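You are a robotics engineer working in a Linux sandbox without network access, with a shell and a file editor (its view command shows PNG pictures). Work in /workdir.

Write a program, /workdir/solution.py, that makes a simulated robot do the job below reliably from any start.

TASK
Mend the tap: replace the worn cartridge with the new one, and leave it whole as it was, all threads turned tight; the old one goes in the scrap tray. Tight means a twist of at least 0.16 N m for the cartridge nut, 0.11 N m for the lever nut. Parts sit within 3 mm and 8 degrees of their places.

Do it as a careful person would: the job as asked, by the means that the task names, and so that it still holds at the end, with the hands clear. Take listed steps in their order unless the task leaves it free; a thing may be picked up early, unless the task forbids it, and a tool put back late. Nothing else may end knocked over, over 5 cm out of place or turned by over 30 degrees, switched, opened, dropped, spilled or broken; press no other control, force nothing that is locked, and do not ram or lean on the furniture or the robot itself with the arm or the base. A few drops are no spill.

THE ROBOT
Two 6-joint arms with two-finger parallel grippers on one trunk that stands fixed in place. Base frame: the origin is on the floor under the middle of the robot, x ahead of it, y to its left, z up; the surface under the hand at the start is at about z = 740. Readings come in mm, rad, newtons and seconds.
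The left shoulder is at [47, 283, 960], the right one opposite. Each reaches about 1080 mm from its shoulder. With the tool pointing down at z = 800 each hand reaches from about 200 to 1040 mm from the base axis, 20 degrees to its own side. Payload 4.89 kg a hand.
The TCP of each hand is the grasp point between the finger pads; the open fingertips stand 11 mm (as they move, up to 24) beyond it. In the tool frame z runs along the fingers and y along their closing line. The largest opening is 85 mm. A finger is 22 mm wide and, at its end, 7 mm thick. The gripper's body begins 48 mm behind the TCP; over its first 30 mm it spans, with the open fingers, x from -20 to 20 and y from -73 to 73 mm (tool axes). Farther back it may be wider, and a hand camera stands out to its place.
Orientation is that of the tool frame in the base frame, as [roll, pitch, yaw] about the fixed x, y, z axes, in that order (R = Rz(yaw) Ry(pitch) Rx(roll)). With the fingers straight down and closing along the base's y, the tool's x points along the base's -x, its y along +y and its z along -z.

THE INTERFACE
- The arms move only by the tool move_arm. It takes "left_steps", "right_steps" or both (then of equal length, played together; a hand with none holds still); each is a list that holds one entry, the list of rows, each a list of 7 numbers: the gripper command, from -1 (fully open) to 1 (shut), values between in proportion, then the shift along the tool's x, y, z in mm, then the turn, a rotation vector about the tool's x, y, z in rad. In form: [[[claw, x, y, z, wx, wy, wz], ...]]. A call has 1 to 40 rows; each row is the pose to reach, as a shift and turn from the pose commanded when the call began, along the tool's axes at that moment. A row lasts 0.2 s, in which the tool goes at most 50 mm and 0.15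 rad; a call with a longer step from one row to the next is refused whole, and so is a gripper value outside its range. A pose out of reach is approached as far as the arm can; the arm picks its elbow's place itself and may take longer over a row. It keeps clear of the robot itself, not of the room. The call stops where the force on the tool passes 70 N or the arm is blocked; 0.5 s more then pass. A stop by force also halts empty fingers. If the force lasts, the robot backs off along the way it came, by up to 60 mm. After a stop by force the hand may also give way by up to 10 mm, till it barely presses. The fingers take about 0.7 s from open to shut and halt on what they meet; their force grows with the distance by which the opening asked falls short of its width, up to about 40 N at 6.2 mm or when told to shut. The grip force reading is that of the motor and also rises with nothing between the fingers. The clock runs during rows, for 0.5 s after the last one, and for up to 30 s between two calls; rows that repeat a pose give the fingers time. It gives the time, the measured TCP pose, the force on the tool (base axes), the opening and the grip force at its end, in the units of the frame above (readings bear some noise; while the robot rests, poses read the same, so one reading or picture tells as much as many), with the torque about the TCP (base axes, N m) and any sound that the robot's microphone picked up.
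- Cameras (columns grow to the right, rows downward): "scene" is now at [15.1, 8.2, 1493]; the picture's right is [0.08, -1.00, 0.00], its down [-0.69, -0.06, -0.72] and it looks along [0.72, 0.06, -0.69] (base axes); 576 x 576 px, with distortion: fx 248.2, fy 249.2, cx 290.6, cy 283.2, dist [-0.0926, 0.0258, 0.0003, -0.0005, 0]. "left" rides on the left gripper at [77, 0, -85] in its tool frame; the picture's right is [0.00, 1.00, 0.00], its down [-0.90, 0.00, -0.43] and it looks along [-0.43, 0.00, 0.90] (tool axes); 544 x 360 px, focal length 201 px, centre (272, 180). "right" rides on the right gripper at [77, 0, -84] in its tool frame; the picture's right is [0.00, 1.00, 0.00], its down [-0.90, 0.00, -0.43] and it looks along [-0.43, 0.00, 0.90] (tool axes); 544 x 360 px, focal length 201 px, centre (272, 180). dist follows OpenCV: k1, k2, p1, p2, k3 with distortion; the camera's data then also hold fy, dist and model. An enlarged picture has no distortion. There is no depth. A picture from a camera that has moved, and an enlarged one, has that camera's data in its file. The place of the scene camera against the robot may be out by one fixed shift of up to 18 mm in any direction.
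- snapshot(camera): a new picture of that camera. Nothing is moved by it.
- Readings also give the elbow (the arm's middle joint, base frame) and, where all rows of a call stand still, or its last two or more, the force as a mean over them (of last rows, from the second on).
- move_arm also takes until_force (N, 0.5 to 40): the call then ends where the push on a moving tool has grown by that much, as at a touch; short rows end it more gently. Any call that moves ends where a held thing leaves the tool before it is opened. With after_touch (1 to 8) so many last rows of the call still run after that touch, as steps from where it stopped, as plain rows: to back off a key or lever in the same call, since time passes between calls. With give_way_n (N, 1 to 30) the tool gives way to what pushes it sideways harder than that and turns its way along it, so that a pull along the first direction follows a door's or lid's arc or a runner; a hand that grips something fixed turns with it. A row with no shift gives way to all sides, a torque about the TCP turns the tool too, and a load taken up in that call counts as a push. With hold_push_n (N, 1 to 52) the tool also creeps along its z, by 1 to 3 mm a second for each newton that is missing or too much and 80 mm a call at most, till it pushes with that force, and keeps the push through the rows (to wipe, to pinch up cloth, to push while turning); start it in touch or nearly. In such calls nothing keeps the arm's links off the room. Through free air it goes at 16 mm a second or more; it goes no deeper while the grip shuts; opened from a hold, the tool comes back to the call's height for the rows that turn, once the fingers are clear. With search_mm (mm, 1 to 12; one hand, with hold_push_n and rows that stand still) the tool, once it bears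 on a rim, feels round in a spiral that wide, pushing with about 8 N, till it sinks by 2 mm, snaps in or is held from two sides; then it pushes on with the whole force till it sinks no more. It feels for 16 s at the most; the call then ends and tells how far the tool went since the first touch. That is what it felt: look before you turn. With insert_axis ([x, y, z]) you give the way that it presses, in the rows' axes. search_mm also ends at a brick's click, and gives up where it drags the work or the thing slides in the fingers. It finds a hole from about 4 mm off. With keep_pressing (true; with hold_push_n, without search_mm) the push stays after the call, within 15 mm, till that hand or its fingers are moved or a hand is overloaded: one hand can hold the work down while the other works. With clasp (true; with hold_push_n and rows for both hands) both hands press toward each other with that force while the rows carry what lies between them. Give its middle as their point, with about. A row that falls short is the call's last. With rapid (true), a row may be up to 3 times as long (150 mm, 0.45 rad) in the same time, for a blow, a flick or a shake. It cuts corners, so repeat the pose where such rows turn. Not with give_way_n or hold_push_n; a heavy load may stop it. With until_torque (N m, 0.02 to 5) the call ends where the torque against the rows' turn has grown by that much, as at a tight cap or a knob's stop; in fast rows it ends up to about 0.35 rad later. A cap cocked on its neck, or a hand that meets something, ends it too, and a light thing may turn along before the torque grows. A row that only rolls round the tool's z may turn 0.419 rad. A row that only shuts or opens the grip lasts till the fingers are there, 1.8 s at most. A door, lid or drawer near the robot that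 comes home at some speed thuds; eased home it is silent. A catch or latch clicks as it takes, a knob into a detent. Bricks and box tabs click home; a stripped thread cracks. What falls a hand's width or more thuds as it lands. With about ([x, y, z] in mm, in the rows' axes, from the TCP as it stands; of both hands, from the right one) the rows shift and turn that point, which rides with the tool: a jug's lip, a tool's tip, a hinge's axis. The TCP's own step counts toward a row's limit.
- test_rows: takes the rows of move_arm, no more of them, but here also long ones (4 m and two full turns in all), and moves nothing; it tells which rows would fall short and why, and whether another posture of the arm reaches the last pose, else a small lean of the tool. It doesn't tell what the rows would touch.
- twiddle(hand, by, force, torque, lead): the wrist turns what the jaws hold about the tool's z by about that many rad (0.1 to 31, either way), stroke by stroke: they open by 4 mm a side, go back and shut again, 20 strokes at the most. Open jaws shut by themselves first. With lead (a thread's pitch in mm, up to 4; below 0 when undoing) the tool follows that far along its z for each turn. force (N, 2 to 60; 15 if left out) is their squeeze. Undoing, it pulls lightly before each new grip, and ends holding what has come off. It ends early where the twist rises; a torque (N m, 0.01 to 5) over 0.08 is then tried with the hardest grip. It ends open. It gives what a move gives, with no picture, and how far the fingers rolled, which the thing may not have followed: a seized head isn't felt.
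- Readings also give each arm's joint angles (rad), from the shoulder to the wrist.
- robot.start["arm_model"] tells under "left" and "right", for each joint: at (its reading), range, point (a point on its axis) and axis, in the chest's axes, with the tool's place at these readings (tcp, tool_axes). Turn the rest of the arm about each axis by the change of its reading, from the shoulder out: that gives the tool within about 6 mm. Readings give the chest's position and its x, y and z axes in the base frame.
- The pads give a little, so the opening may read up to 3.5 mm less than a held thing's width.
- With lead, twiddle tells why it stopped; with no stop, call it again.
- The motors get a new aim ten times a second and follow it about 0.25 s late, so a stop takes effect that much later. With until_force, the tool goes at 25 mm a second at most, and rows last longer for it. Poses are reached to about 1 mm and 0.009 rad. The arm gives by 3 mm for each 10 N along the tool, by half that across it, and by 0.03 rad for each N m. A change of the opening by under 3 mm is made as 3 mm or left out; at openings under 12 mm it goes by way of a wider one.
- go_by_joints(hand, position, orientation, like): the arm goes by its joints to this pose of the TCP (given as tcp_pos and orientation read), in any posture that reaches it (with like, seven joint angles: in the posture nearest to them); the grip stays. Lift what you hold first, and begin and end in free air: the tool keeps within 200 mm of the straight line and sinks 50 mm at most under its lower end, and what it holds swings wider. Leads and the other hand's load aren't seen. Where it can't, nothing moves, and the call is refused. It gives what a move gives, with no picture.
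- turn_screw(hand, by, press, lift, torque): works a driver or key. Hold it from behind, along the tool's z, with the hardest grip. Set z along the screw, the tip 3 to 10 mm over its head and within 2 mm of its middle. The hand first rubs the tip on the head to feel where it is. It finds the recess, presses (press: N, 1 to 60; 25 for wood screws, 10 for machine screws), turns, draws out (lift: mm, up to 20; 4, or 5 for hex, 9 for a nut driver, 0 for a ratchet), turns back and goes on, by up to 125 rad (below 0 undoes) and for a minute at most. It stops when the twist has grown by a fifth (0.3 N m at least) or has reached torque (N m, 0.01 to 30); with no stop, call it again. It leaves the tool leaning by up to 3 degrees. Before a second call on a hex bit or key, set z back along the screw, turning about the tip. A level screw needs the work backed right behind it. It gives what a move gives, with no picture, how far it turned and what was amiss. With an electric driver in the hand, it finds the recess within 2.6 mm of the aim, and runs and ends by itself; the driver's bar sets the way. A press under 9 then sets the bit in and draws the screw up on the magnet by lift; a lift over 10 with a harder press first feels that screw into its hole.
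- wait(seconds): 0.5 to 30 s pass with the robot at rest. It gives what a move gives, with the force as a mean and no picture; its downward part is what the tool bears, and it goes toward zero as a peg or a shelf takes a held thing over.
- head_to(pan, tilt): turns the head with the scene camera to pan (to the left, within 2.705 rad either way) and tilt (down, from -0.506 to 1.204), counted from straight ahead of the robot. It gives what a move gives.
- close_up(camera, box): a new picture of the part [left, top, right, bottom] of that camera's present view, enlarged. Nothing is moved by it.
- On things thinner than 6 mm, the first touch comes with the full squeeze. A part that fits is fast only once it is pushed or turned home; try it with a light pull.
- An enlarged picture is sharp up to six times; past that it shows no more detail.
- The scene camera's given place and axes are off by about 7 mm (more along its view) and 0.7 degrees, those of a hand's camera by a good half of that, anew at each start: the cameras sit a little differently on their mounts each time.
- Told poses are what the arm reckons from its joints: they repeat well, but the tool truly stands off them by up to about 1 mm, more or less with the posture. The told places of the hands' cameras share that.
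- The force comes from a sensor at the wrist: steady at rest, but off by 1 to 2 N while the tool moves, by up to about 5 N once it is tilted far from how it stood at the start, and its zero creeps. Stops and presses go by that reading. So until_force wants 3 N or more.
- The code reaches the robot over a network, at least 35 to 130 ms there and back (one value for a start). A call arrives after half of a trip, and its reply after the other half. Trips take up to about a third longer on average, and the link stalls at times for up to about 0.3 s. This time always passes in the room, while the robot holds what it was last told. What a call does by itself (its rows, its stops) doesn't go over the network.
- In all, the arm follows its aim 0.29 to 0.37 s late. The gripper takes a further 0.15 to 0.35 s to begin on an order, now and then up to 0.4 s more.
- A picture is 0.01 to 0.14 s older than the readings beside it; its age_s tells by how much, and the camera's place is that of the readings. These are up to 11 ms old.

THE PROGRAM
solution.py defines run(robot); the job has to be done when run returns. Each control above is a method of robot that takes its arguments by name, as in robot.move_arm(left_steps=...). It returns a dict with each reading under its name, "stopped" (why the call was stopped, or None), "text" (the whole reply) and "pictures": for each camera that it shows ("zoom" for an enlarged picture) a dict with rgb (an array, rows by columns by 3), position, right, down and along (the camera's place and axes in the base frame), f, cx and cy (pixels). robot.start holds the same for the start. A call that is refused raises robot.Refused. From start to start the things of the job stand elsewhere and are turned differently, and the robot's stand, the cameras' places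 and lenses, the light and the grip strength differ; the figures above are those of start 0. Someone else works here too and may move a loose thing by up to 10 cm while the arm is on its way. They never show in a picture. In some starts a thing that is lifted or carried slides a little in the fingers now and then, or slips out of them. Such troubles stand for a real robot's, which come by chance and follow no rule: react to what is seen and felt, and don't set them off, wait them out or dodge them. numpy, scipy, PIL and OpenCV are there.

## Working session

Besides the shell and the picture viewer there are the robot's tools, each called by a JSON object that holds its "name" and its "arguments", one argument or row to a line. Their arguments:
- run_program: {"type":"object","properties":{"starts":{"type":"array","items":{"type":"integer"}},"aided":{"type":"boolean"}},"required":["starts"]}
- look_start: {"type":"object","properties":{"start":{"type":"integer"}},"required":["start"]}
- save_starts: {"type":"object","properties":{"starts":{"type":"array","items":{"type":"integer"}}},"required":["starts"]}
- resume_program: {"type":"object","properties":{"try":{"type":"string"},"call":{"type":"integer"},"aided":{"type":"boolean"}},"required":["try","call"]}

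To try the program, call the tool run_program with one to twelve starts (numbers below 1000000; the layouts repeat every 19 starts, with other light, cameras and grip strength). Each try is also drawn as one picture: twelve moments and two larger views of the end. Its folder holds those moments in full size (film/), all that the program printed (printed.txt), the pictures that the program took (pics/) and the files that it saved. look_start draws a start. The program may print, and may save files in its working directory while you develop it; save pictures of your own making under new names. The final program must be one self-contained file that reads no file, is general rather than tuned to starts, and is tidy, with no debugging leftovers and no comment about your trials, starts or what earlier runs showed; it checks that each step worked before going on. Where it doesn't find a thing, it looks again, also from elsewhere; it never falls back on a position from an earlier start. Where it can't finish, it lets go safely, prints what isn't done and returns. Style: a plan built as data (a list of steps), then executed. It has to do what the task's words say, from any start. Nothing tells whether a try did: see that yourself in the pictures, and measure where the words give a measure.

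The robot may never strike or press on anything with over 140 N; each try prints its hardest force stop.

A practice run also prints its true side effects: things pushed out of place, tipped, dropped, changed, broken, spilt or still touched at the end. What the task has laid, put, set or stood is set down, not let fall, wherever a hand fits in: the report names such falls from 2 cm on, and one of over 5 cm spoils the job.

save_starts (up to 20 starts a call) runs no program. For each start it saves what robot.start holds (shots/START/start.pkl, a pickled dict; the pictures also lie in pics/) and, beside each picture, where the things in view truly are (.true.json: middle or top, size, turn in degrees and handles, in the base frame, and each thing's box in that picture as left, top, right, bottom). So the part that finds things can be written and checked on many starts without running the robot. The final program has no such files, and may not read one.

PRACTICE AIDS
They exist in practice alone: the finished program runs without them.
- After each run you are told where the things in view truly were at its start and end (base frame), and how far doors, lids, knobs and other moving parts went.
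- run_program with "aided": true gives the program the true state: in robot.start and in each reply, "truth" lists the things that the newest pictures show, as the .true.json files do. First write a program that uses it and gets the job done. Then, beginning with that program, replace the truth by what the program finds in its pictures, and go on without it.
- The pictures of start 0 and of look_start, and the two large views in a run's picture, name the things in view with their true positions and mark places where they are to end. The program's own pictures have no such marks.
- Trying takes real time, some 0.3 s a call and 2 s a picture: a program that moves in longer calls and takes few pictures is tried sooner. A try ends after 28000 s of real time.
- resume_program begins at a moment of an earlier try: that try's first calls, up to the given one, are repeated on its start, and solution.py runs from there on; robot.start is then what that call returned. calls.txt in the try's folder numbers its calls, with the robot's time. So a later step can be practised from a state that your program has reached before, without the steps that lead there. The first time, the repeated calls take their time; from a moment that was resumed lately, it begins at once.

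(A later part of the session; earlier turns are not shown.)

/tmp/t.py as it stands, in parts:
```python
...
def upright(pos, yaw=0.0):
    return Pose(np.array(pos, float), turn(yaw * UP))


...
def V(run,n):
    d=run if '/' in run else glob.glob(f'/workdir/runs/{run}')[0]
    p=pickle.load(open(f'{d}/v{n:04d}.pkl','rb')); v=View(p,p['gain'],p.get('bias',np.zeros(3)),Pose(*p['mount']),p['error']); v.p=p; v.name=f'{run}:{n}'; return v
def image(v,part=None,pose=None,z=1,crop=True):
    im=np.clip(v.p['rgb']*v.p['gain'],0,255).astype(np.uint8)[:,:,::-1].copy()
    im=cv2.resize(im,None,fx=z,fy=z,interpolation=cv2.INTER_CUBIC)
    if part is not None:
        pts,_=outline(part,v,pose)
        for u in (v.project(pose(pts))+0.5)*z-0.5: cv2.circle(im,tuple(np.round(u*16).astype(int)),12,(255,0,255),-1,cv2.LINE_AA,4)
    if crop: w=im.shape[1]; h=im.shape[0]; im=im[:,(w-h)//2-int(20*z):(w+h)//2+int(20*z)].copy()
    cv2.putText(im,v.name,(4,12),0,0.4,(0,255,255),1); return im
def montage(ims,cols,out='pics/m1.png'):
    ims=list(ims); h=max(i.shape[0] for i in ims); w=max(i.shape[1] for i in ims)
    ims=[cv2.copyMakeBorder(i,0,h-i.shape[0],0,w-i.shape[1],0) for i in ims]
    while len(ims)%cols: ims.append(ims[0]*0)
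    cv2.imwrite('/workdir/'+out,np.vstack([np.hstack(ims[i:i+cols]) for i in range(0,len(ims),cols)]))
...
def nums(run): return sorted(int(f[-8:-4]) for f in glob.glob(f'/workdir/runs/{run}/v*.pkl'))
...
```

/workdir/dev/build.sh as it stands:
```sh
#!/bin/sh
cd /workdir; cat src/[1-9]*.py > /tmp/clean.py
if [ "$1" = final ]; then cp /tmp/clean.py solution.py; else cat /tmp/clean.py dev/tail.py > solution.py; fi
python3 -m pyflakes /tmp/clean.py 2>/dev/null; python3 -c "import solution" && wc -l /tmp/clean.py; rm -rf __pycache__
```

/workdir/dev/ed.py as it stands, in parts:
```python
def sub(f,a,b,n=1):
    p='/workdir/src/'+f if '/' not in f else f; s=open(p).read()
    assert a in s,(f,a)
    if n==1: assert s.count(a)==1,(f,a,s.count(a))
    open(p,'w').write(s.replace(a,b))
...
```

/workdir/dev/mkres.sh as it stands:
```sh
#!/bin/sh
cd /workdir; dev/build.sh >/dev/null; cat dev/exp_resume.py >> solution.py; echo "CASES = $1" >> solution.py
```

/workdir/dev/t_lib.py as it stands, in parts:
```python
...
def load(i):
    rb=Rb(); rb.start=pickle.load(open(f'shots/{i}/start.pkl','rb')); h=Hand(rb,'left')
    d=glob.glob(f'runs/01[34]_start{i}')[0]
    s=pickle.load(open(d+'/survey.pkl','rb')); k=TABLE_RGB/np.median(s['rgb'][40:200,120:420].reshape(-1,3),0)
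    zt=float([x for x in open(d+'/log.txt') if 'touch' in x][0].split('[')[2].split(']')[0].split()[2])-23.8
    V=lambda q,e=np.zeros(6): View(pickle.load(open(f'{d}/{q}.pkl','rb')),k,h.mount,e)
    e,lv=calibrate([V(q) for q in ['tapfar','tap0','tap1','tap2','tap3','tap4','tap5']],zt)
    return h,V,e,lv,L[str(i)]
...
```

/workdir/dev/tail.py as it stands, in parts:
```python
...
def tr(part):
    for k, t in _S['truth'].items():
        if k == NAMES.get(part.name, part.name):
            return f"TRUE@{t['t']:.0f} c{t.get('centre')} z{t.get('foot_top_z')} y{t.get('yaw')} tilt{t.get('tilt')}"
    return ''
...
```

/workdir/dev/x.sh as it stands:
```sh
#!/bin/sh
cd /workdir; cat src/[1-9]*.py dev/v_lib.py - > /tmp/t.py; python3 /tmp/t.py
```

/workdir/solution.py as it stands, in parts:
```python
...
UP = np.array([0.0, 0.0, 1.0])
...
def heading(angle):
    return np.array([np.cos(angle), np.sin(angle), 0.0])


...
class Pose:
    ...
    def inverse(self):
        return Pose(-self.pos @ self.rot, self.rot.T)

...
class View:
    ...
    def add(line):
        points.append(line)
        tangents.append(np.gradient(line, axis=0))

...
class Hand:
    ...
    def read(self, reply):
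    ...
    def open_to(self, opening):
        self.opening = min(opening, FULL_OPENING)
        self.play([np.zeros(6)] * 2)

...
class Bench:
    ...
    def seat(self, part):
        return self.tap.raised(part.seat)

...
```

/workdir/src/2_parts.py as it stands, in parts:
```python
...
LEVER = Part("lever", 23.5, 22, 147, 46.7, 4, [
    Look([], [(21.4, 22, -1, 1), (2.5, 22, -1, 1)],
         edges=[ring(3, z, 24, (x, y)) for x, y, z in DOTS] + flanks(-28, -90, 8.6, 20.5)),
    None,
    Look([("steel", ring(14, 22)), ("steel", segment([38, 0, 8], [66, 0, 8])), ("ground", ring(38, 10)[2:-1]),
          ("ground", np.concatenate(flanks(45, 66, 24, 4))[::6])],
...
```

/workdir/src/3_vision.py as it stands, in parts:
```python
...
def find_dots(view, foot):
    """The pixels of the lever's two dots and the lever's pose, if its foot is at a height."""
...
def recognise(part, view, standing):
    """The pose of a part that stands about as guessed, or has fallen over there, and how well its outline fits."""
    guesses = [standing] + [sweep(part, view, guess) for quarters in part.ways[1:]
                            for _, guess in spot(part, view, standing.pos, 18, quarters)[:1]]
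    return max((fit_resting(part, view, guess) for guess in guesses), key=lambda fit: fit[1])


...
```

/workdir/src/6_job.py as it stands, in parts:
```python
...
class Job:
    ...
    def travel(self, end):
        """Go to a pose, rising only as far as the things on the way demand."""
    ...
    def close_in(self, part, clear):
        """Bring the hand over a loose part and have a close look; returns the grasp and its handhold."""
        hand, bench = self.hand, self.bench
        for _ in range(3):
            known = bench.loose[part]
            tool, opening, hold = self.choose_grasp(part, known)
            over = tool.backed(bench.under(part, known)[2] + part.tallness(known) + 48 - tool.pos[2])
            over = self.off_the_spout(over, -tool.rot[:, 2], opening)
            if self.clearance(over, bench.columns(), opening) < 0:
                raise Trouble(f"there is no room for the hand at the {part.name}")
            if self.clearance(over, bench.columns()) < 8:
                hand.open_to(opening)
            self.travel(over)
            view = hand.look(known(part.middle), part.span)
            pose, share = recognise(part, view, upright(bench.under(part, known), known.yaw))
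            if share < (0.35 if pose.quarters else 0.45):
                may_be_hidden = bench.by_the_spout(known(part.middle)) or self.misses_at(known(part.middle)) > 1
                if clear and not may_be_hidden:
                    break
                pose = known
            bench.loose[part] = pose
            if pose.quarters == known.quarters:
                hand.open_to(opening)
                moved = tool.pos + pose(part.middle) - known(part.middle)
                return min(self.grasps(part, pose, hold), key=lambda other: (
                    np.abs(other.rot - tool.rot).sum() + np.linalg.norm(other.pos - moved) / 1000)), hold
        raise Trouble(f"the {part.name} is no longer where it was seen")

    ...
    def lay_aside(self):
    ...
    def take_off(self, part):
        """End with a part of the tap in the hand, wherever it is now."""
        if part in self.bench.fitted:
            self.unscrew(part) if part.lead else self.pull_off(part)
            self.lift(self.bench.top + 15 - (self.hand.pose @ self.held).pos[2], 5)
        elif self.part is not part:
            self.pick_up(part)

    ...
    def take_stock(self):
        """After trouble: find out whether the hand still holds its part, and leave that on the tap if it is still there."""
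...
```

```bash
cd /workdir; dev/x.sh <<'EOF'
import collections
C=collections.Counter()
for d in sorted(glob.glob('/workdir/runs/0[45]*')):
    if not glob.glob(d+'/log.txt'): continue
    for l in open(d+'/log.txt'):
        m=re.search(r'recognise lever V(\d+) P\(\[\s*([-\d.]+)\s+([-\d.]+)\s+([-\d.]+)\s*\] y([-\d.]+).*,([\d.]+)\] TRUE.* c\[([\d.]+), ([-\d.]+).*tilt(\d+)',l)
        if m and m[9]!='90':
            v=V(d,int(m[1])); c=np.array([float(m[i]) for i in (2,3,4)])
            pose,share=recognise(LEVER,v,upright(c,np.radians(float(m[5])))); dots=find_dots(v,c[2]) is not None
            C[(round(int(m[9])/90),pose.quarters,dots)]+=1
            if round(int(m[9])/90)!=pose.quarters: print(d[-12:],m[1],m[6],share)
print(C)
p=pickle.load(open('/workdir/runs/056_start156/v0173.pkl','rb')); b=p['bench']; L=p['level']
b['fitted']=['new cartridge','cartridge nut','dome cover']
b['loose']={'lever nut':vars(upright([830,390,L])),'lever':vars(upright([850,200,L+16])),'worn cartridge':vars(upright([836,-4,L+4]))}
pickle.dump(p,open('/workdir/dev/case156.pkl','wb'))
EOF
dev/mkres.sh "[('/workdir/dev/case156.pkl',12,14)]"
```

```text
049_start146 36 0.33 0.35555555555555557
049_start146 123 0.26 0.35555555555555557
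049_start146 160 0.21 0.3333333333333333
049_start146 280 0.28 0.3333333333333333
049_start146 407 0.26 0.3611111111111111
052_start146 36 0.28 0.31666666666666665
052_start146 46 0.20 0.37777777777777777
Counter({(0, 0, True): 237, (2, 2, False): 8, (0, 2, False): 7, (0, 0, False): 2})
```

{"name": "resume_program", "arguments": {
  "try": "053_start156",
  "call": 431,
  "aided": true
}}

```text
start 156: the program ran to its end; ended at 1113 s after 184 calls; force stops 0; side effects: none; picture: runs/057_start156/film.png
truly, at the start (base frame, mm): new cartridge middle [668.0, 55.0, 778.0], turned 171.0 degrees; mixer lever middle [814.0, 200.0, 898.0], turned -90.0 degrees; dome cover middle [850.0, 200.0, 870.0], turned -90.0 degrees; lever nut middle [850.0, 200.0, 916.0], turned -90.0 degrees; scrap top [834.0, -3.0, 744.0], turned -170.0 degrees
truly, at the end (base frame, mm): new cartridge middle [850.0, 200.0, 880.0], turned 180.0 degrees; mixer lever middle [815.0, 200.0, 898.0], turned -90.0 degrees; dome cover middle [850.0, 200.0, 870.0], turned -90.0 degrees; lever nut middle [850.0, 200.0, 916.0], turned 168.0 degrees; worn cartridge middle [836.0, -4.0, 782.0], turned -105.0 degrees; scrap top [834.0, -3.0, 744.0], turned -170.0 degrees; scrap tray middle [834.0, -3.0, 754.0], turned -170.0 degrees; tap leaflet middle [1102.0, 445.0, 873.0], turned -107.0 degrees
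put on the lever True
screw the lever nut tight True
```

```bash
cd /workdir/dev; python3 - <<'EOF'
from ed import *
sub('6_job.py', "            if share < (0.35 if pose.quarters else 0.45):", "            if share < (0.35 if pose.quarters and part is not LEVER else 0.45):")
EOF
cat > exp_leverdrop.py <<'EOF'

def drop(job, k):
    hand, bench = job.hand, job.bench
    job.take_off(LEVER)
    rng = np.random.default_rng(int(bench.tap.pos[0] * 7 + bench.tap.pos[1] * 13) + k)
    tool = bench.seat(LEVER) @ job.held.inverse()
    job.travel(Pose(tool.pos + rng.uniform(8, 32) * heading(rng.uniform(0, 6.3)) + 45 * UP, tool.rot))
    hand.open_to(70); hand.robot.wait(seconds=2); hand.open_to(0); job.take_stock()
def right(job):
    job.take_off(LEVER); print('found at', tr(LEVER)[8:], end=' | '); job.lay_aside(); job.find(LEVER); print('righted', tr(LEVER)[8:])
_find = Job.find
def find(self, part):
    r = _find(self, part)
    if part is LEVER: print('[%s %d]' % (tr(LEVER).split()[-1], self.bench.loose[part].quarters), end=' ')
    return r
Job.find = find
PLAN = PLAN[:5] + [s for k in range(3) for s in (("drop", drop, k), ("right", right))]
def carry_out(job, words, action, *arguments):
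    for _ in range(3):
        try:
            action(job, *arguments); return True
        except (Trouble, job.hand.robot.Refused) as trouble:
            print(f"{words}: {trouble}"); job.take_stock()
    return False
EOF
cd ..; dev/build.sh; cat dev/exp_leverdrop.py >> solution.py
```

```text
1608 /tmp/clean.py
```

{"name": "run_program", "arguments": {
  "starts": [152,153,155,158,159,160],
  "aided": true
}}

```text
start 152: the program ran to its end; ended at 392 s after 247 calls; force stops 0; side effects: none; picture: runs/058_start152/film.png
truly, at the start (base frame, mm): new cartridge middle [614.0, 80.0, 778.0], turned 179.0 degrees; mixer lever middle [714.0, 150.0, 898.0], turned -90.0 degrees; dome cover middle [750.0, 150.0, 870.0], turned -90.0 degrees; lever nut middle [750.0, 150.0, 916.0], turned -90.0 degrees; scrap top [760.0, -130.0, 744.0], turned -90.0 degrees
truly, at the end (base frame, mm): new cartridge middle [614.0, 80.0, 778.0], turned 179.0 degrees; mixer lever middle [624.0, 324.0, 751.0], turned -33.0 degrees; dome cover middle [750.0, 150.0, 870.0], turned -90.0 degrees; lever nut middle [697.0, 338.0, 747.0], turned 23.0 degrees; worn cartridge middle [750.0, 150.0, 880.0], turned -90.0 degrees; scrap top [760.0, -130.0, 744.0], turned -90.0 degrees
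unscrew the lever nut: the lever nut slipped out of the fingers
unscrew the lever nut: the lever nut is no longer where it was seen
right: the grip on the lever failed
[tilt180 2] right: the hand was stopped on its way
[tilt180 2] right: the hand was stopped on its way
Not done: right; drop; right; drop; right
t 392.1 calls 247

start 153: the program ran to its end; ended at 728 s after 459 calls; force stops 0; side effects: mx lever was dropped, not set down; picture: runs/058_start153/film.png
truly, at the start (base frame, mm): new cartridge middle [923.0, 191.0, 778.0], turned 88.0 degrees; mixer lever middle [764.0, 250.0, 898.0], turned -90.0 degrees; dome cover middle [800.0, 250.0, 870.0], turned -90.0 degrees; lever nut middle [800.0, 250.0, 916.0], turned -90.0 degrees; scrap top [810.0, -30.0, 744.0], turned -90.0 degrees
truly, at the end (base frame, mm): new cartridge middle [923.0, 191.0, 778.0], turned 88.0 degrees; mixer lever middle [650.0, 400.0, 751.0], turned -56.0 degrees; dome cover middle [800.0, 250.0, 870.0], turned -90.0 degrees; lever nut middle [800.0, 440.0, 747.0], turned 48.0 degrees; worn cartridge middle [800.0, 250.0, 880.0], turned -90.0 degrees; scrap top [810.0, -30.0, 744.0], turned -90.0 degrees
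right: the grip on the lever failed
[tilt0 0] found at  c[887.0, 106.0, 751.0] z[740.0, 762.0] y88.0 tilt0 | [tilt0 0] righted  c[650.0, 400.0, 751.0] z[740.0, 762.0] y-56.0 tilt0
[tilt0 0] drop: the hand was stopped on its way
[tilt0 0] right: the grip on the lever failed
[tilt180 2] [tilt0 0] found at  c[714.0, 467.0, 751.0] z[740.0, 762.0] y138.0 tilt0 | [tilt0 0] righted  c[649.0, 440.0, 751.0] z[740.0, 762.0] y-124.0 tilt0
[tilt0 0] drop: the hand was stopped on its way
[tilt0 0] drop: the lever slipped out of the fingers
[tilt0 0] right: the grip on the lever failed
[tilt180 2] [tilt0 0] found at  c[630.0, 380.0, 751.0] z[740.0, 762.0] y-56.0 tilt0 | [tilt0 0] righted  c[650.0, 400.0, 751.0] z[740.0, 762.0] y-56.0 tilt0
The tap is mended.
t 728.0 calls 459

start 155: the program ran to its end; ended at 1096 s after 879 calls; force stops 0; side effects: none; picture: runs/058_start155/film.png
truly, at the start (base frame, mm): new cartridge middle [808.0, 1.0, 778.0], turned -121.0 degrees; mixer lever middle [664.0, 50.0, 898.0], turned -90.0 degrees; dome cover middle [700.0, 50.0, 870.0], turned -90.0 degrees; lever nut middle [700.0, 50.0, 916.0], turned -90.0 degrees; scrap top [710.0, -230.0, 744.0], turned -90.0 degrees
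truly, at the end (base frame, mm): new cartridge middle [808.0, 1.0, 778.0], turned -121.0 degrees; mixer lever middle [781.0, -165.0, 758.0], turned 171.0 degrees; dome cover middle [700.0, 50.0, 870.0], turned -90.0 degrees; lever nut middle [676.0, 298.0, 747.0], turned 84.0 degrees; worn cartridge middle [700.0, 50.0, 880.0], turned -90.0 degrees; scrap top [709.0, -241.0, 744.0], turned -96.0 degrees
right: the grip on the lever failed
[tilt180 2] [tilt0 0] found at  c[491.0, 179.0, 751.0] z[740.0, 762.0] y-55.0 tilt0 | [tilt0 0] righted  c[550.0, 200.0, 751.0] z[740.0, 762.0] y-55.0 tilt0
[tilt0 0] right: the grip on the lever failed
[tilt180 2] [tilt0 0] found at  c[491.0, 179.0, 751.0] z[740.0, 762.0] y-54.0 tilt0 | [tilt0 0] righted  c[550.0, 199.0, 751.0] z[740.0, 762.0] y-55.0 tilt0
[tilt0 0] right: the grip on the lever failed
[tilt90 2] right: there is no room for the hand at the lever
[tilt90 2] right: there is no room for the hand at the lever
Not done: right
t 1095.8 calls 879

start 158: the program ran to its end; ended at 623 s after 533 calls; force stops 0; side effects: none; picture: runs/058_start158/film.png
truly, at the start (base frame, mm): new cartridge middle [577.0, -135.0, 778.0], turned -43.0 degrees; mixer lever middle [664.0, 50.0, 898.0], turned -90.0 degrees; dome cover middle [700.0, 50.0, 870.0], turned -90.0 degrees; lever nut middle [700.0, 50.0, 916.0], turned -90.0 degrees; scrap top [744.0, -117.0, 744.0], turned -170.0 degrees
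truly, at the end (base frame, mm): new cartridge middle [577.0, -135.0, 778.0], turned -43.0 degrees; mixer lever middle [777.0, -395.0, 751.0], turned -49.0 degrees; dome cover middle [700.0, 50.0, 870.0], turned -90.0 degrees; lever nut middle [671.0, 240.0, 747.0], turned 48.0 degrees; worn cartridge middle [700.0, 50.0, 880.0], turned -90.0 degrees; scrap top [744.0, -117.0, 744.0], turned -170.0 degrees
right: the grip on the lever failed
[tilt0 2] right: the grip on the lever failed
[tilt0 2] right: there is no room for the hand at the lever
Not done: right; drop; right; drop; right
t 623.2 calls 533

start 159: the program ran to its end; ended at 604 s after 387 calls; force stops 0; side effects: mx scrap was pushed out of place; picture: runs/058_start159/film.png
truly, at the start (base frame, mm): new cartridge middle [817.0, -22.0, 778.0], turned 78.0 degrees; mixer lever middle [714.0, 150.0, 898.0], turned -90.0 degrees; dome cover middle [750.0, 150.0, 870.0], turned -90.0 degrees; lever nut middle [750.0, 150.0, 916.0], turned -90.0 degrees; scrap top [651.0, -95.0, 744.0], turned -73.0 degrees
truly, at the end (base frame, mm): new cartridge middle [817.0, -22.0, 778.0], turned 78.0 degrees; mixer lever middle [571.0, 309.0, 751.0], turned -125.0 degrees; dome cover middle [750.0, 150.0, 870.0], turned -90.0 degrees; lever nut middle [721.0, 339.0, 747.0], turned 44.0 degrees; worn cartridge middle [750.0, 150.0, 880.0], turned -90.0 degrees; scrap top [561.0, -140.0, 744.0], turned -34.0 degrees
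right: the grip on the lever failed
[tilt0 0] found at  c[793.0, 347.0, 751.0] z[740.0, 762.0] y-14.0 tilt0 | [tilt0 0] righted  c[590.0, 289.0, 751.0] z[740.0, 762.0] y-56.0 tilt0
[tilt0 0] right: the grip on the lever failed
[tilt180 2] [tilt0 0] found at  c[629.0, 309.0, 751.0] z[740.0, 762.0] y125.0 tilt0 | [tilt0 0] righted  c[591.0, 329.0, 751.0] z[740.0, 762.0] y-124.0 tilt0
[tilt0 0] drop: the hand was stopped on its way
[tilt0 0] right: the grip on the lever failed
[tilt0 0] found at  c[618.0, 105.0, 751.0] z[740.0, 762.0] y-147.0 tilt0 | [tilt0 0] righted  c[571.0, 309.0, 751.0] z[740.0, 762.0] y-125.0 tilt0
The tap is mended.
t 604.3 calls 387

start 160: the program ran to its end; ended at 269 s after 184 calls; force stops 0; side effects: none; picture: runs/058_start160/film.png
truly, at the start (base frame, mm): new cartridge middle [507.0, 7.0, 778.0], turned 53.0 degrees; mixer lever middle [614.0, 200.0, 898.0], turned -90.0 degrees; dome cover middle [650.0, 200.0, 870.0], turned -90.0 degrees; lever nut middle [650.0, 200.0, 916.0], turned -90.0 degrees; scrap top [660.0, -80.0, 744.0], turned -90.0 degrees
truly, at the end (base frame, mm): new cartridge middle [507.0, 7.0, 778.0], turned 53.0 degrees; mixer lever middle [782.0, 359.0, 750.0], turned 29.0 degrees; dome cover middle [650.0, 200.0, 870.0], turned -90.0 degrees; lever nut middle [600.0, 391.0, 747.0], turned 44.0 degrees; worn cartridge middle [650.0, 200.0, 880.0], turned -90.0 degrees; scrap top [660.0, -80.0, 744.0], turned -90.0 degrees
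right: the grip on the lever failed
[tilt8 0] right: the lever is no longer where it was seen
[tilt8 0] right: the fingers did not get round the lever
Not done: right; drop; right; drop; right
t 268.5 calls 184
```

```bash
cd /workdir; cp dev/solution_053.py solution.py; echo == 152; grep -E "stopped|TROUBLE (travel|lift|set_down)|stand_up|> grip |thud" runs/058_start152/log.txt | sed 's/   */ /g' | cut -c1-250 | tail -16; echo == 153; grep -E "thud|left the tool|HELD|stand_up" runs/058_start153/log.txt | sed 's/   */ /g' | cut -c1-200 | tail -22; echo == 159; python3 - <<'EOF'
import pickle,glob
last=None
for f in sorted(glob.glob('/workdir/runs/058_start159/v*.pkl')):
    p=pickle.load(open(f,'rb'))
    for t in p['truth'] or []:
        if t['name'].startswith('scrap'):
            c=t.get('centre') or t.get('top'); 
            if last is None or abs(c[0]-last[0])+abs(c[1]-last[1])>2: print(f[-9:],t['name'],c,t.get('yaw'))
            last=c; lf=f
EOF
```

```text
== 152
[ 206 322.3] . 14 [ 1. 106.88 0.01 25.07 0. -1.57 0. ] -> [587.2, 285.2, 834.2] F [0.4, 1.0, -0.8] T 0.04 w 0.0 q 0.649 stopped in row 6 (left hand): the held thing left the tool; the commanded pose is now the measured one 
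[ 207 323.9] ! TROUBLE travel the hand was stopped on its way
[ 207 323.9] ! TROUBLE set_down the hand was stopped on its way
[ 207 323.9] ! TROUBLE stand_up the hand was stopped on its way
[ 207 323.9] ! TROUBLE pick_up the hand was stopped on its way
[ 207 323.9] ! TROUBLE take_off the hand was stopped on its way
[ 221 346.2] > grip lever 47.00
[ 222 348.6] > stand_up lever P([564.09 258.32 767.26] y48.6 t0.0)
[ 227 358.0] . 12 [ 1. -0.02 0.04 22. 0. 0. 0. ] {'until_force': 4.0} -> [560.3, 259.7, 767.0] F [0.0, -0.7, -0.4] T -0.01 w 46.7 q 0.805 stopped in row 8 (left hand): the force on the tool changed by as much as was asked; the commanded pose now lies
[ 236 372.9] > grip lever 17.50
[ 239 379.8] . 14 [ 1. 107.16 -0.23 25.65 0. -1.57 -0. ] -> [550.2, 250.0, 876.1] F [0.5, -1.1, -1.1] T 0.07 w 0.0 q 0.976 stopped in row 14 (left hand): the held thing left the tool; the commanded pose is now the measured one 
[ 240 381.3] ! TROUBLE travel the hand was stopped on its way
[ 240 381.3] ! TROUBLE set_down the hand was stopped on its way
[ 240 381.3] ! TROUBLE stand_up the hand was stopped on its way
[ 240 381.3] ! TROUBLE pick_up the hand was stopped on its way
[ 240 381.3] ! TROUBLE take_off the hand was stopped on its way
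== 153
[ 96 155.4] HELD lever nut true-believed [-0.15 -0.4 -0.5 ] tilt 1 dyaw -0.0
[ 112 189.3] . 2 [-0.65 0. 0. 0. 0. 0. 0. ] -> [796.5, 219.4, 957.7] F [0.1, 0.1, 0.2] T 0.0 w 70.0 q 0.098 ['heard: thud']
[ 138 231.2] HELD mixer lever true-believed [ 0.71 -0.76 -0.2 ] tilt 0 dyaw -1.5
[ 162 270.7] HELD mixer lever true-believed [-0.57 -0.18 -0.2 ] tilt 0 dyaw -0.4
[ 164 274.2] . 6 [ 1. 0.53 0.04 -150. 0. 0. 0. ] -> [679.6, 419.3, 935.4] F [-0.2, 0.0, -0.2] T -0.02 w 36.0 q 0.384 stopped in row 6 (left hand): the held thing left the tool; the commanded pose is n
[ 181 297.9] HELD mixer lever true-believed [-0.37 0.34 -0.2 ] tilt 0 dyaw -0.9
[ 186 307.1] . 2 [-0.65 0. 0. 0. 0. 0. 0. ] -> [788.5, 240.7, 957.7] F [-0.2, 0.1, 0.3] T -0.01 w 70.0 q 0.073 ['heard: thud']
[ 238 373.2] > stand_up lever P([641.41 75.92 766.56] y-153.8 t0.0)
[ 284 461.7] HELD mixer lever true-believed [ 0.69 0.73 -0.2 ] tilt 0 dyaw -0.7
[ 307 496.4] HELD mixer lever true-believed [-0.06 0.11 -0.2 ] tilt 0 dyaw -0.1
[ 309 499.8] . 6 [ 1. -0.27 0.04 -135. 0. -0. -0. ] -> [679.6, 419.9, 908.3] F [-0.3, 0.2, 0.3] T -0.02 w 16.7 q -0.805 stopped in row 5 (left hand): the held thing left the tool; the commanded pose i
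[ 326 523.4] HELD mixer lever true-believed [-0.21 0.49 -0.2 ] tilt 0 dyaw -0.7
[ 327 525.2] . 4 [ 1. -0. -0.02 -20. 0. 0. 0. ] -> [690.0, 416.6, 786.4] F [-0.2, -0.1, 0.3] T -0.02 w 36.0 q -0.773 stopped in row 4 (left hand): the held thing left the tool; the commanded pose is n
[ 343 547.4] HELD mixer lever true-believed [ 0.13 1.02 -0.2 ] tilt 0 dyaw -0.1
[ 348 556.3] . 2 [-0.65 0. 0. 0. 0. 0. 0. ] -> [818.2, 270.3, 957.8] F [-0.3, 0.2, 0.7] T 0.0 w 70.0 q 0.03 ['heard: thud']
[ 400 624.5] > stand_up lever P([827.5 589.27 766.56] y131.8 t0.0)
[ 444 704.6] HELD mixer lever true-believed [-1.18 -0.16 -0.2 ] tilt 0 dyaw -0.8
== 159
v0004.pkl scrap [651.0, -95.0, 744.0] -73.0
v0207.pkl scrap [561.0, -140.0, 744.0] -34.0
```

```bash
cd /workdir; awk '{n=$2+0; if ($1!="[") n=substr($1,2)+0; if (n>=160 && n<=235) print}' runs/058_start159/log.txt | grep -E "thud|recognise|> find|TROUBLE grip|> drop|stopped|MOVED" | sed 's/   */ /g' | cut -c1-220; dev/x.sh <<'EOF'
ns=[n for n in nums('058_start159') if 150<n<215]; print(ns)
for n in nums('058_start159'):
    v=pickle.load(open(f'/workdir/runs/058_start159/v{n:04d}.pkl','rb'))
    t=[t for t in v['truth'] or [] if t['name']=='scrap']
    if t and 100<n<240: print(n,t[0].get('top') or t[0].get('centre'),end='; ')
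montage([image(V('058_start159',n),crop=False) for n in (ns[-1],207,[n for n in ns if n<207][-1])],3)
EOF
```

```text
[ 167 251.4] . 13 [ 1. -0.02 -0.01 22. 0. 0. 0. ] {'until_force': 4.0} -> [619.7, 309.5, 766.4] F [0.4, -0.5, 0.0] T 0.03 w 46.4 q -0.058 stopped in row 9 (left hand): the force on the tool changed by as much as was aske
[ 169 254.8] > find lever
[ 173 258.4] < recognise lever V173 P([619.42 309.93 740.7 ] y34.1 t0.0) = [P([619.62 309.75 740.7 ] y33.0 t0.0),0.77] TRUE@258 c[590.0, 289.0, 751.0] z[740.0, 762.0] y-56.0 tilt0
[ 174 260.1] > find lever
[ 177 261.5] < recognise lever V177 P([619.48 309.8 740.7 ] y34.0 t0.0) = [P([619.62 309.7 740.7 ] y33.1 t0.0),0.70] TRUE@262 c[590.0, 289.0, 751.0] z[740.0, 762.0] y-56.0 tilt0
[ 180 264.9] < recognise lever V180 P([619.62 309.7 740.7 ] y33.1 t0.0) = [P([619.45 309.7 740.7 ] y33.4 t0.0),0.65] TRUE@265 c[590.0, 289.0, 751.0] z[740.0, 762.0] y-56.0 tilt0
[ 190 282.6] . 2 [-0.65 0. 0. 0. 0. 0. 0. ] -> [754.7, 137.7, 957.0] F [-0.7, 0.5, -0.5] T 0.0 w 70.0 q 0.195 ['heard: thud']
[ 203 305.2] ! TROUBLE grip the grip on the lever failed
[ 203 305.2] ! TROUBLE grip_on_tap the grip on the lever failed
[ 204 307.0] > find lever
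[ 207 312.5] MOVED mixer lever [ -36.87 -151.13 -16.7 ] tilt 180 yaw 29.0 tcp [754.9 71.2 971.5]
[ 208 312.5] < recognise lever V208 P([861.52 244.94 740.7 ] y90.0 t0.0) = [P([870.78 257.52 762.7 ] y54.6 t0.0),0.14] TRUE@312 c[682.0, -13.0, 751.0] z[740.0, 762.0] y29.0 tilt180
[ 233 331.6] < recognise lever V233 P([862. 259.5 740.7] y90.0 t0.0) = [P([863.87 261.3 762.7 ] y22.8 t0.0),0.23] TRUE@332 c[682.0, -13.0, 751.0] z[740.0, 762.0] y29.0 tilt180
[152, 153, 157, 162, 172, 173, 176, 177, 180, 185, 207, 208, 211, 212, 213, 214]
126 [651.0, -95.0, 744.0]; 127 [651.0, -95.0, 744.0]; 128 [651.0, -95.0, 744.0]; 131 [651.0, -95.0, 744.0]; 132 [651.0, -95.0, 744.0]; 133 [651.0, -95.0, 744.0]; 134 [651.0, -95.0, 744.0]; 135 [651.0, -95.0, 744.0]; 136 [651.0, -95.0, 744.0]; 137 [651.0, -95.0, 744.0]; 138 [651.0, -95.0, 744.0]; 139 [651.0, -95.0, 744.0]; 140 [651.0, -95.0, 744.0]; 141 [651.0, -95.0, 744.0]; 142 [651.0, -95.0, 744.0]; 143 [651.0, -95.0, 744.0]; 144 [651.0, -95.0, 744.0]; 145 [651.0, -95.0, 744.0]; 146 [651.0, -95.0, 744.0]; 147 [651.0, -95.0, 744.0]; 148 [651.0, -95.0, 744.0]; 149 [651.0, -95.0, 744.0]; 152 [651.0, -95.0, 744.0]; 153 [651.0, -95.0, 744.0]; 157 [651.0, -95.0, 744.0]; 162 [651.0, -95.0, 744.0]; 172 [651.0, -95.0, 744.0]; 173 [651.0, -95.0, 744.0]; 176 [651.0, -95.0, 744.0]; 177 [651.0, -95.0, 744.0]; 180 [651.0, -95.0, 744.0]; 185 [651.0, -95.0, 744.0]; 207 [561.0, -140.0, 744.0]; 208 [561.0, -140.0, 744.0]; 211 [561.0, -140.0, 744.0]; 212 [561.0, -140.0, 744.0]; 213 [561.0, -140.0, 744.0]; 214 [561.0, -140.0, 744.0]; 215 [561.0, -140.0, 744.0]; 216 [561.0, -140.0, 744.0]; 217 [561.0, -140.0, 744.0]; 218 [561.0, -140.0, 744.0]; 219 [561.0, -140.0, 744.0]; 220 [561.0, -140.0, 744.0]; 221 [561.0, -140.0, 744.0]; 222 [561.0, -140.0, 744.0]; 223 [561.0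, -140.0, 744.0]; 224 [561.0, -140.0, 744.0]; 225 [561.0, -140.0, 744.0]; 226 [561.0, -140.0, 744.0]; 227 [561.0, -140.0, 744.0]; 228 [561.0, -140.0, 744.0]; 229 [561.0, -140.0, 744.0]; 232 [561.0, -140.0, 744.0]; 233 [561.0, -140.0, 744.0]; 237 [561.0, -140.0, 744.0]; 
```

View /workdir/pics/m1.png

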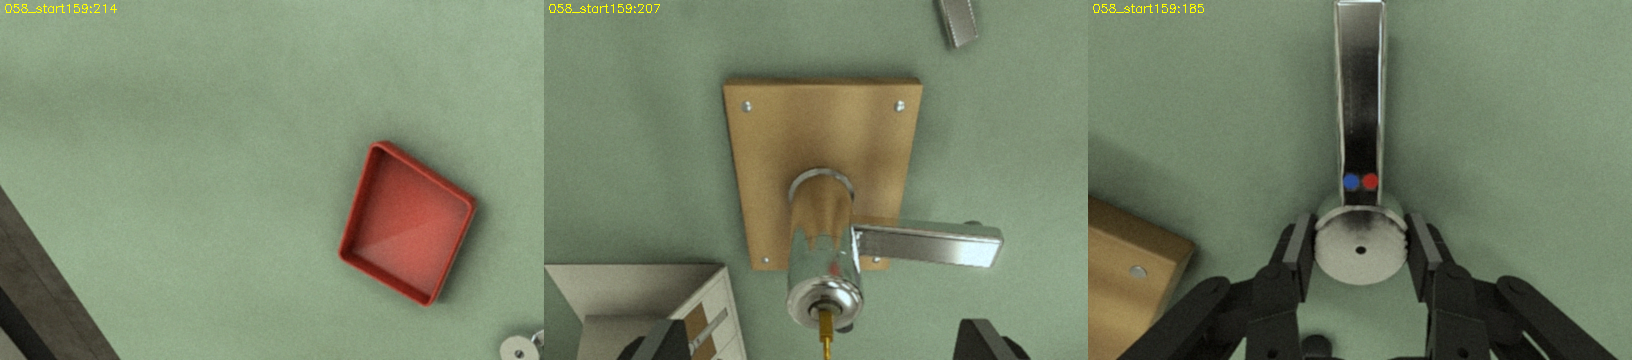

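```bash
cd /workdir; dev/build.sh final; cp solution.py dev/solution_059.py; rm -rf src_059; cp -r src src_059; awk 'length>125{print FNR": "length}' solution.py; python3 - <<'EOF'
import ast,re,collections,builtins
s=open('/workdir/solution.py').read(); t=ast.parse(s)
words=collections.Counter(re.findall(r'[A-Za-z_][A-Za-z_0-9]*',s))
names=set(); loads=set()
for n in ast.walk(t):
    if isinstance(n,(ast.FunctionDef,ast.ClassDef)): names.add(n.name)
    if isinstance(n,ast.arg): names.add(n.arg)
    if isinstance(n,ast.Name): (names if isinstance(n.ctx,ast.Store) else loads).add(n.id)
    if isinstance(n,ast.Attribute) and isinstance(n.ctx,ast.Store): names.add(n.attr)
print('unused',[n for n in names if words[n]<2]); print('undefined',[n for n in loads-names if not hasattr(builtins,n)])
print([l for l in s.splitlines() if re.search(r'truth|\bopen\(|pickle|trial|debug|TODO|start \d',l)])
EOF
```

```text
1608 /tmp/clean.py
unused ['__matmul__', '__call__', 'run']
undefined ['cv2', 'dataclass', 'np', 'least_squares', 'trouble', 'Rotation']
[]
```

{"name": "run_program", "arguments": {
  "starts": [162,163,164,165,166,167,168,169,170,171,172,173],
  "aided": false
}}

```text
start 162: the program ran to its end; ended at 849 s after 434 calls; force stops 0; side effects: none; picture: runs/059_start162/film.png
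truly, at the start (base frame, mm): new cartridge middle [687.0, 73.0, 778.0], turned 106.0 degrees; mixer lever middle [814.0, 150.0, 898.0], turned -90.0 degrees; dome cover middle [850.0, 150.0, 870.0], turned -90.0 degrees; lever nut middle [850.0, 150.0, 916.0], turned -90.0 degrees; scrap top [860.0, -130.0, 744.0], turned -90.0 degrees
truly, at the end (base frame, mm): new cartridge middle [850.0, 150.0, 880.0], turned 90.0 degrees; mixer lever middle [815.0, 150.0, 898.0], turned -91.0 degrees; dome cover middle [850.0, 150.0, 870.0], turned -90.0 degrees; lever nut middle [850.0, 150.0, 916.0], turned -166.0 degrees; worn cartridge middle [856.0, -132.0, 782.0], turned -120.0 degrees; scrap top [860.0, -130.0, 744.0], turned -90.0 degrees
The tap is mended.

start 163: the program ran to its end; ended at 1033 s after 550 calls; force stops 0; side effects: none; picture: runs/059_start163/film.png
truly, at the start (base frame, mm): new cartridge middle [912.0, 0.0, 778.0], turned -59.0 degrees; mixer lever middle [764.0, 150.0, 898.0], turned -90.0 degrees; dome cover middle [800.0, 150.0, 870.0], turned -90.0 degrees; lever nut middle [800.0, 150.0, 916.0], turned -90.0 degrees; scrap top [810.0, -130.0, 744.0], turned -90.0 degrees
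truly, at the end (base frame, mm): new cartridge middle [800.0, 150.0, 880.0], turned -90.0 degrees; mixer lever middle [765.0, 150.0, 898.0], turned -91.0 degrees; dome cover middle [800.0, 150.0, 870.0], turned -90.0 degrees; lever nut middle [800.0, 150.0, 916.0], turned -170.0 degrees; worn cartridge middle [803.0, -128.0, 782.0], turned -120.0 degrees; scrap top [810.0, -130.0, 744.0], turned -90.0 degrees
put on the lever: the hand was stopped on its way
put on the lever: the lever is no longer where it was seen
put on the lever: the hand was stopped on its way
put on the lever: the lever slipped out of the fingers
screw the lever nut tight: the hand was stopped on its way
The tap is mended.

start 164: the program ran to its end; ended at 830 s after 437 calls; force stops 0; side effects: none; picture: runs/059_start164/film.png
truly, at the start (base frame, mm): new cartridge middle [756.0, 91.0, 778.0], turned 7.0 degrees; mixer lever middle [614.0, 150.0, 898.0], turned -90.0 degrees; dome cover middle [650.0, 150.0, 870.0], turned -90.0 degrees; lever nut middle [650.0, 150.0, 916.0], turned -90.0 degrees; scrap top [660.0, -130.0, 744.0], turned -90.0 degrees; scrap tray middle [660.0, -130.0, 754.0], turned -90.0 degrees
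truly, at the end (base frame, mm): new cartridge middle [650.0, 150.0, 880.0], turned 0.0 degrees; mixer lever middle [615.0, 150.0, 898.0], turned -90.0 degrees; dome cover middle [650.0, 150.0, 870.0], turned -90.0 degrees; lever nut middle [650.0, 150.0, 916.0], turned 163.0 degrees; worn cartridge middle [660.0, -128.0, 782.0], turned -120.0 degrees; scrap top [660.0, -130.0, 744.0], turned -90.0 degrees
The tap is mended.

start 165: the program ran to its end; ended at 1028 s after 574 calls; force stops 0; side effects: none; picture: runs/059_start165/film.png
truly, at the start (base frame, mm): new cartridge middle [957.0, 122.0, 778.0], turned -23.0 degrees; mixer lever middle [814.0, 200.0, 898.0], turned -90.0 degrees; dome cover middle [850.0, 200.0, 870.0], turned -90.0 degrees; lever nut middle [850.0, 200.0, 916.0], turned -90.0 degrees; scrap top [700.0, 109.0, 744.0], turned 35.0 degrees
truly, at the end (base frame, mm): new cartridge middle [850.0, 200.0, 880.0], turned 0.0 degrees; mixer lever middle [815.0, 200.0, 898.0], turned -90.0 degrees; dome cover middle [850.0, 200.0, 870.0], turned -83.0 degrees; lever nut middle [850.0, 200.0, 916.0], turned -126.0 degrees; worn cartridge middle [703.0, 107.0, 782.0], turned -106.0 degrees; scrap top [700.0, 109.0, 744.0], turned 35.0 degrees
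push in the new cartridge: the hand was stopped on its way
push in the new cartridge: the grip on the new cartridge failed
The tap is mended.

start 166: the program ran to its end; ended at 909 s after 480 calls; force stops 0; side effects: none; picture: runs/059_start166/film.png
truly, at the start (base frame, mm): new cartridge middle [763.0, 18.0, 778.0], turned -93.0 degrees; mixer lever middle [614.0, 100.0, 898.0], turned -90.0 degrees; dome cover middle [650.0, 100.0, 870.0], turned -90.0 degrees; lever nut middle [650.0, 100.0, 916.0], turned -90.0 degrees; scrap top [547.0, -100.0, 744.0], turned 111.0 degrees
truly, at the end (base frame, mm): new cartridge middle [650.0, 100.0, 880.0], turned -91.0 degrees; mixer lever middle [615.0, 100.0, 898.0], turned -91.0 degrees; dome cover middle [650.0, 100.0, 870.0], turned -90.0 degrees; lever nut middle [650.0, 100.0, 916.0], turned -68.0 degrees; worn cartridge middle [548.0, -99.0, 782.0], turned -120.0 degrees; scrap top [547.0, -100.0, 744.0], turned 111.0 degrees
The tap is mended.

start 167: the program ran to its end; ended at 788 s after 431 calls; force stops 0; side effects: none; picture: runs/059_start167/film.png
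truly, at the start (base frame, mm): new cartridge middle [563.0, 15.0, 778.0], turned -97.0 degrees; mixer lever middle [664.0, 100.0, 898.0], turned -90.0 degrees; dome cover middle [700.0, 100.0, 870.0], turned -90.0 degrees; lever nut middle [700.0, 100.0, 916.0], turned -90.0 degrees; scrap top [664.0, -148.0, 744.0], turned -108.0 degrees
truly, at the end (base frame, mm): new cartridge middle [700.0, 100.0, 880.0], turned -91.0 degrees; mixer lever middle [665.0, 100.0, 898.0], turned -90.0 degrees; dome cover middle [700.0, 100.0, 870.0], turned -90.0 degrees; lever nut middle [700.0, 100.0, 916.0], turned 157.0 degrees; worn cartridge middle [664.0, -148.0, 782.0], turned -120.0 degrees; scrap top [664.0, -148.0, 744.0], turned -108.0 degrees
The tap is mended.

start 168: the program ran to its end; ended at 876 s after 468 calls; force stops 0; side effects: none; picture: runs/059_start168/film.png
truly, at the start (base frame, mm): new cartridge middle [601.0, 42.0, 778.0], turned -52.0 degrees; mixer lever middle [714.0, 200.0, 898.0], turned -90.0 degrees; dome cover middle [750.0, 200.0, 870.0], turned -90.0 degrees; lever nut middle [750.0, 200.0, 916.0], turned -90.0 degrees; scrap top [760.0, -80.0, 744.0], turned -90.0 degrees
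truly, at the end (base frame, mm): new cartridge middle [751.0, 200.0, 880.0], turned -90.0 degrees; mixer lever middle [715.0, 200.0, 898.0], turned -91.0 degrees; dome cover middle [750.0, 200.0, 870.0], turned -90.0 degrees; lever nut middle [750.0, 200.0, 916.0], turned -43.0 degrees; worn cartridge middle [760.0, -80.0, 782.0], turned -120.0 degrees; scrap top [760.0, -80.0, 744.0], turned -90.0 degrees
The tap is mended.

start 169: the program ran to its end; ended at 939 s after 510 calls; force stops 0; side effects: none; picture: runs/059_start169/film.png
truly, at the start (base frame, mm): new cartridge middle [535.0, 75.0, 778.0], turned -135.0 degrees; mixer lever middle [714.0, 100.0, 898.0], turned -90.0 degrees; dome cover middle [750.0, 100.0, 870.0], turned -90.0 degrees; lever nut middle [750.0, 100.0, 916.0], turned -90.0 degrees; scrap top [760.0, -180.0, 744.0], turned -90.0 degrees
truly, at the end (base frame, mm): new cartridge middle [750.0, 100.0, 880.0], turned -90.0 degrees; mixer lever middle [715.0, 100.0, 898.0], turned -90.0 degrees; dome cover middle [750.0, 100.0, 870.0], turned -85.0 degrees; lever nut middle [750.0, 100.0, 916.0], turned 158.0 degrees; worn cartridge middle [757.0, -181.0, 782.0], turned -120.0 degrees; scrap top [760.0, -180.0, 744.0], turned -90.0 degrees
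push in the new cartridge: the hand was stopped on its way
push in the new cartridge: the hand was stopped on its way
The tap is mended.

start 170: the program ran to its end; ended at 813 s after 429 calls; force stops 0; side effects: none; picture: runs/059_start170/film.png
truly, at the start (base frame, mm): new cartridge middle [626.0, -90.0, 778.0], turned 85.0 degrees; mixer lever middle [664.0, 100.0, 898.0], turned -90.0 degrees; dome cover middle [700.0, 100.0, 870.0], turned -90.0 degrees; lever nut middle [700.0, 100.0, 916.0], turned -90.0 degrees; scrap top [710.0, -180.0, 744.0], turned -90.0 degrees
truly, at the end (base frame, mm): new cartridge middle [700.0, 100.0, 880.0], turned 89.0 degrees; mixer lever middle [665.0, 100.0, 898.0], turned -90.0 degrees; dome cover middle [700.0, 100.0, 870.0], turned -90.0 degrees; lever nut middle [700.0, 100.0, 916.0], turned 161.0 degrees; worn cartridge middle [712.0, -181.0, 782.0], turned -120.0 degrees; scrap top [710.0, -180.0, 744.0], turned -90.0 degrees
The tap is mended.

start 171: the program ran to its end; ended at 800 s after 428 calls; force stops 0; side effects: none; picture: runs/059_start171/film.png
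truly, at the start (base frame, mm): new cartridge middle [614.0, 80.0, 778.0], turned 179.0 degrees; mixer lever middle [714.0, 150.0, 898.0], turned -90.0 degrees; dome cover middle [750.0, 150.0, 870.0], turned -90.0 degrees; lever nut middle [750.0, 150.0, 916.0], turned -90.0 degrees; scrap top [760.0, -130.0, 744.0], turned -90.0 degrees; scrap tray middle [760.0, -130.0, 754.0], turned -90.0 degrees
truly, at the end (base frame, mm): new cartridge middle [751.0, 150.0, 880.0], turned 180.0 degrees; mixer lever middle [715.0, 150.0, 898.0], turned -90.0 degrees; dome cover middle [750.0, 150.0, 870.0], turned -90.0 degrees; lever nut middle [750.0, 150.0, 916.0], turned 161.0 degrees; worn cartridge middle [760.0, -132.0, 782.0], turned -120.0 degrees; scrap top [760.0, -130.0, 744.0], turned -90.0 degrees
The tap is mended.

start 172: the program ran to its end; ended at 867 s after 438 calls; force stops 0; side effects: none; picture: runs/059_start172/film.png
truly, at the start (base frame, mm): new cartridge middle [923.0, 191.0, 778.0], turned 88.0 degrees; mixer lever middle [764.0, 250.0, 898.0], turned -90.0 degrees; dome cover middle [800.0, 250.0, 870.0], turned -90.0 degrees; lever nut middle [800.0, 250.0, 916.0], turned -90.0 degrees; scrap top [810.0, -30.0, 744.0], turned -90.0 degrees
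truly, at the end (base frame, mm): new cartridge middle [800.0, 249.0, 880.0], turned 89.0 degrees; mixer lever middle [765.0, 250.0, 898.0], turned -90.0 degrees; dome cover middle [800.0, 250.0, 870.0], turned -90.0 degrees; lever nut middle [800.0, 250.0, 916.0], turned 178.0 degrees; worn cartridge middle [812.0, -32.0, 782.0], turned -105.0 degrees; scrap top [810.0, -30.0, 744.0], turned -90.0 degrees
The tap is mended.

start 173: the program ran to its end; ended at 803 s after 434 calls; force stops 0; side effects: none; picture: runs/059_start173/film.png
truly, at the start (base frame, mm): new cartridge middle [516.0, 96.0, 778.0], turned 103.0 degrees; mixer lever middle [614.0, 50.0, 898.0], turned -90.0 degrees; dome cover middle [650.0, 50.0, 870.0], turned -90.0 degrees; lever nut middle [650.0, 50.0, 916.0], turned -90.0 degrees; scrap top [569.0, -122.0, 744.0], turned 136.0 degrees; scrap tray middle [569.0, -122.0, 754.0], turned 136.0 degrees
truly, at the end (base frame, mm): new cartridge middle [651.0, 50.0, 880.0], turned 89.0 degrees; mixer lever middle [615.0, 51.0, 898.0], turned -92.0 degrees; dome cover middle [650.0, 50.0, 870.0], turned -89.0 degrees; lever nut middle [650.0, 50.0, 916.0], turned -174.0 degrees; worn cartridge middle [571.0, -123.0, 782.0], turned -120.0 degrees; scrap top [569.0, -122.0, 744.0], turned 136.0 degrees
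The tap is mended.
```

```bash
cd /workdir && cmp solution.py dev/solution_059.py && echo same && wc -l solution.py && ls runs | tail -14 && ls runs/059_start163 && for d in runs/059_start*; do echo "== $d"; cat $d/printed.txt | tail -12; done
```

```text
same
1608 solution.py
058_start159
058_start160
059_start162
059_start163
059_start164
059_start165
059_start166
059_start167
059_start168
059_start169
059_start170
059_start171
059_start172
059_start173
calls.txt
film
film.png
pics
printed.txt
solution.py
== runs/059_start162
The tap is mended.
== runs/059_start163
put on the lever: the hand was stopped on its way
put on the lever: the lever is no longer where it was seen
put on the lever: the hand was stopped on its way
put on the lever: the lever slipped out of the fingers
screw the lever nut tight: the hand was stopped on its way
The tap is mended.
== runs/059_start164
The tap is mended.
== runs/059_start165
push in the new cartridge: the hand was stopped on its way
push in the new cartridge: the grip on the new cartridge failed
The tap is mended.
== runs/059_start166
The tap is mended.
== runs/059_start167
The tap is mended.
== runs/059_start168
The tap is mended.
== runs/059_start169
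push in the new cartridge: the hand was stopped on its way
push in the new cartridge: the hand was stopped on its way
The tap is mended.
== runs/059_start170
The tap is mended.
== runs/059_start171
The tap is mended.
== runs/059_start172
The tap is mended.
== runs/059_start173
The tap is mended.
```

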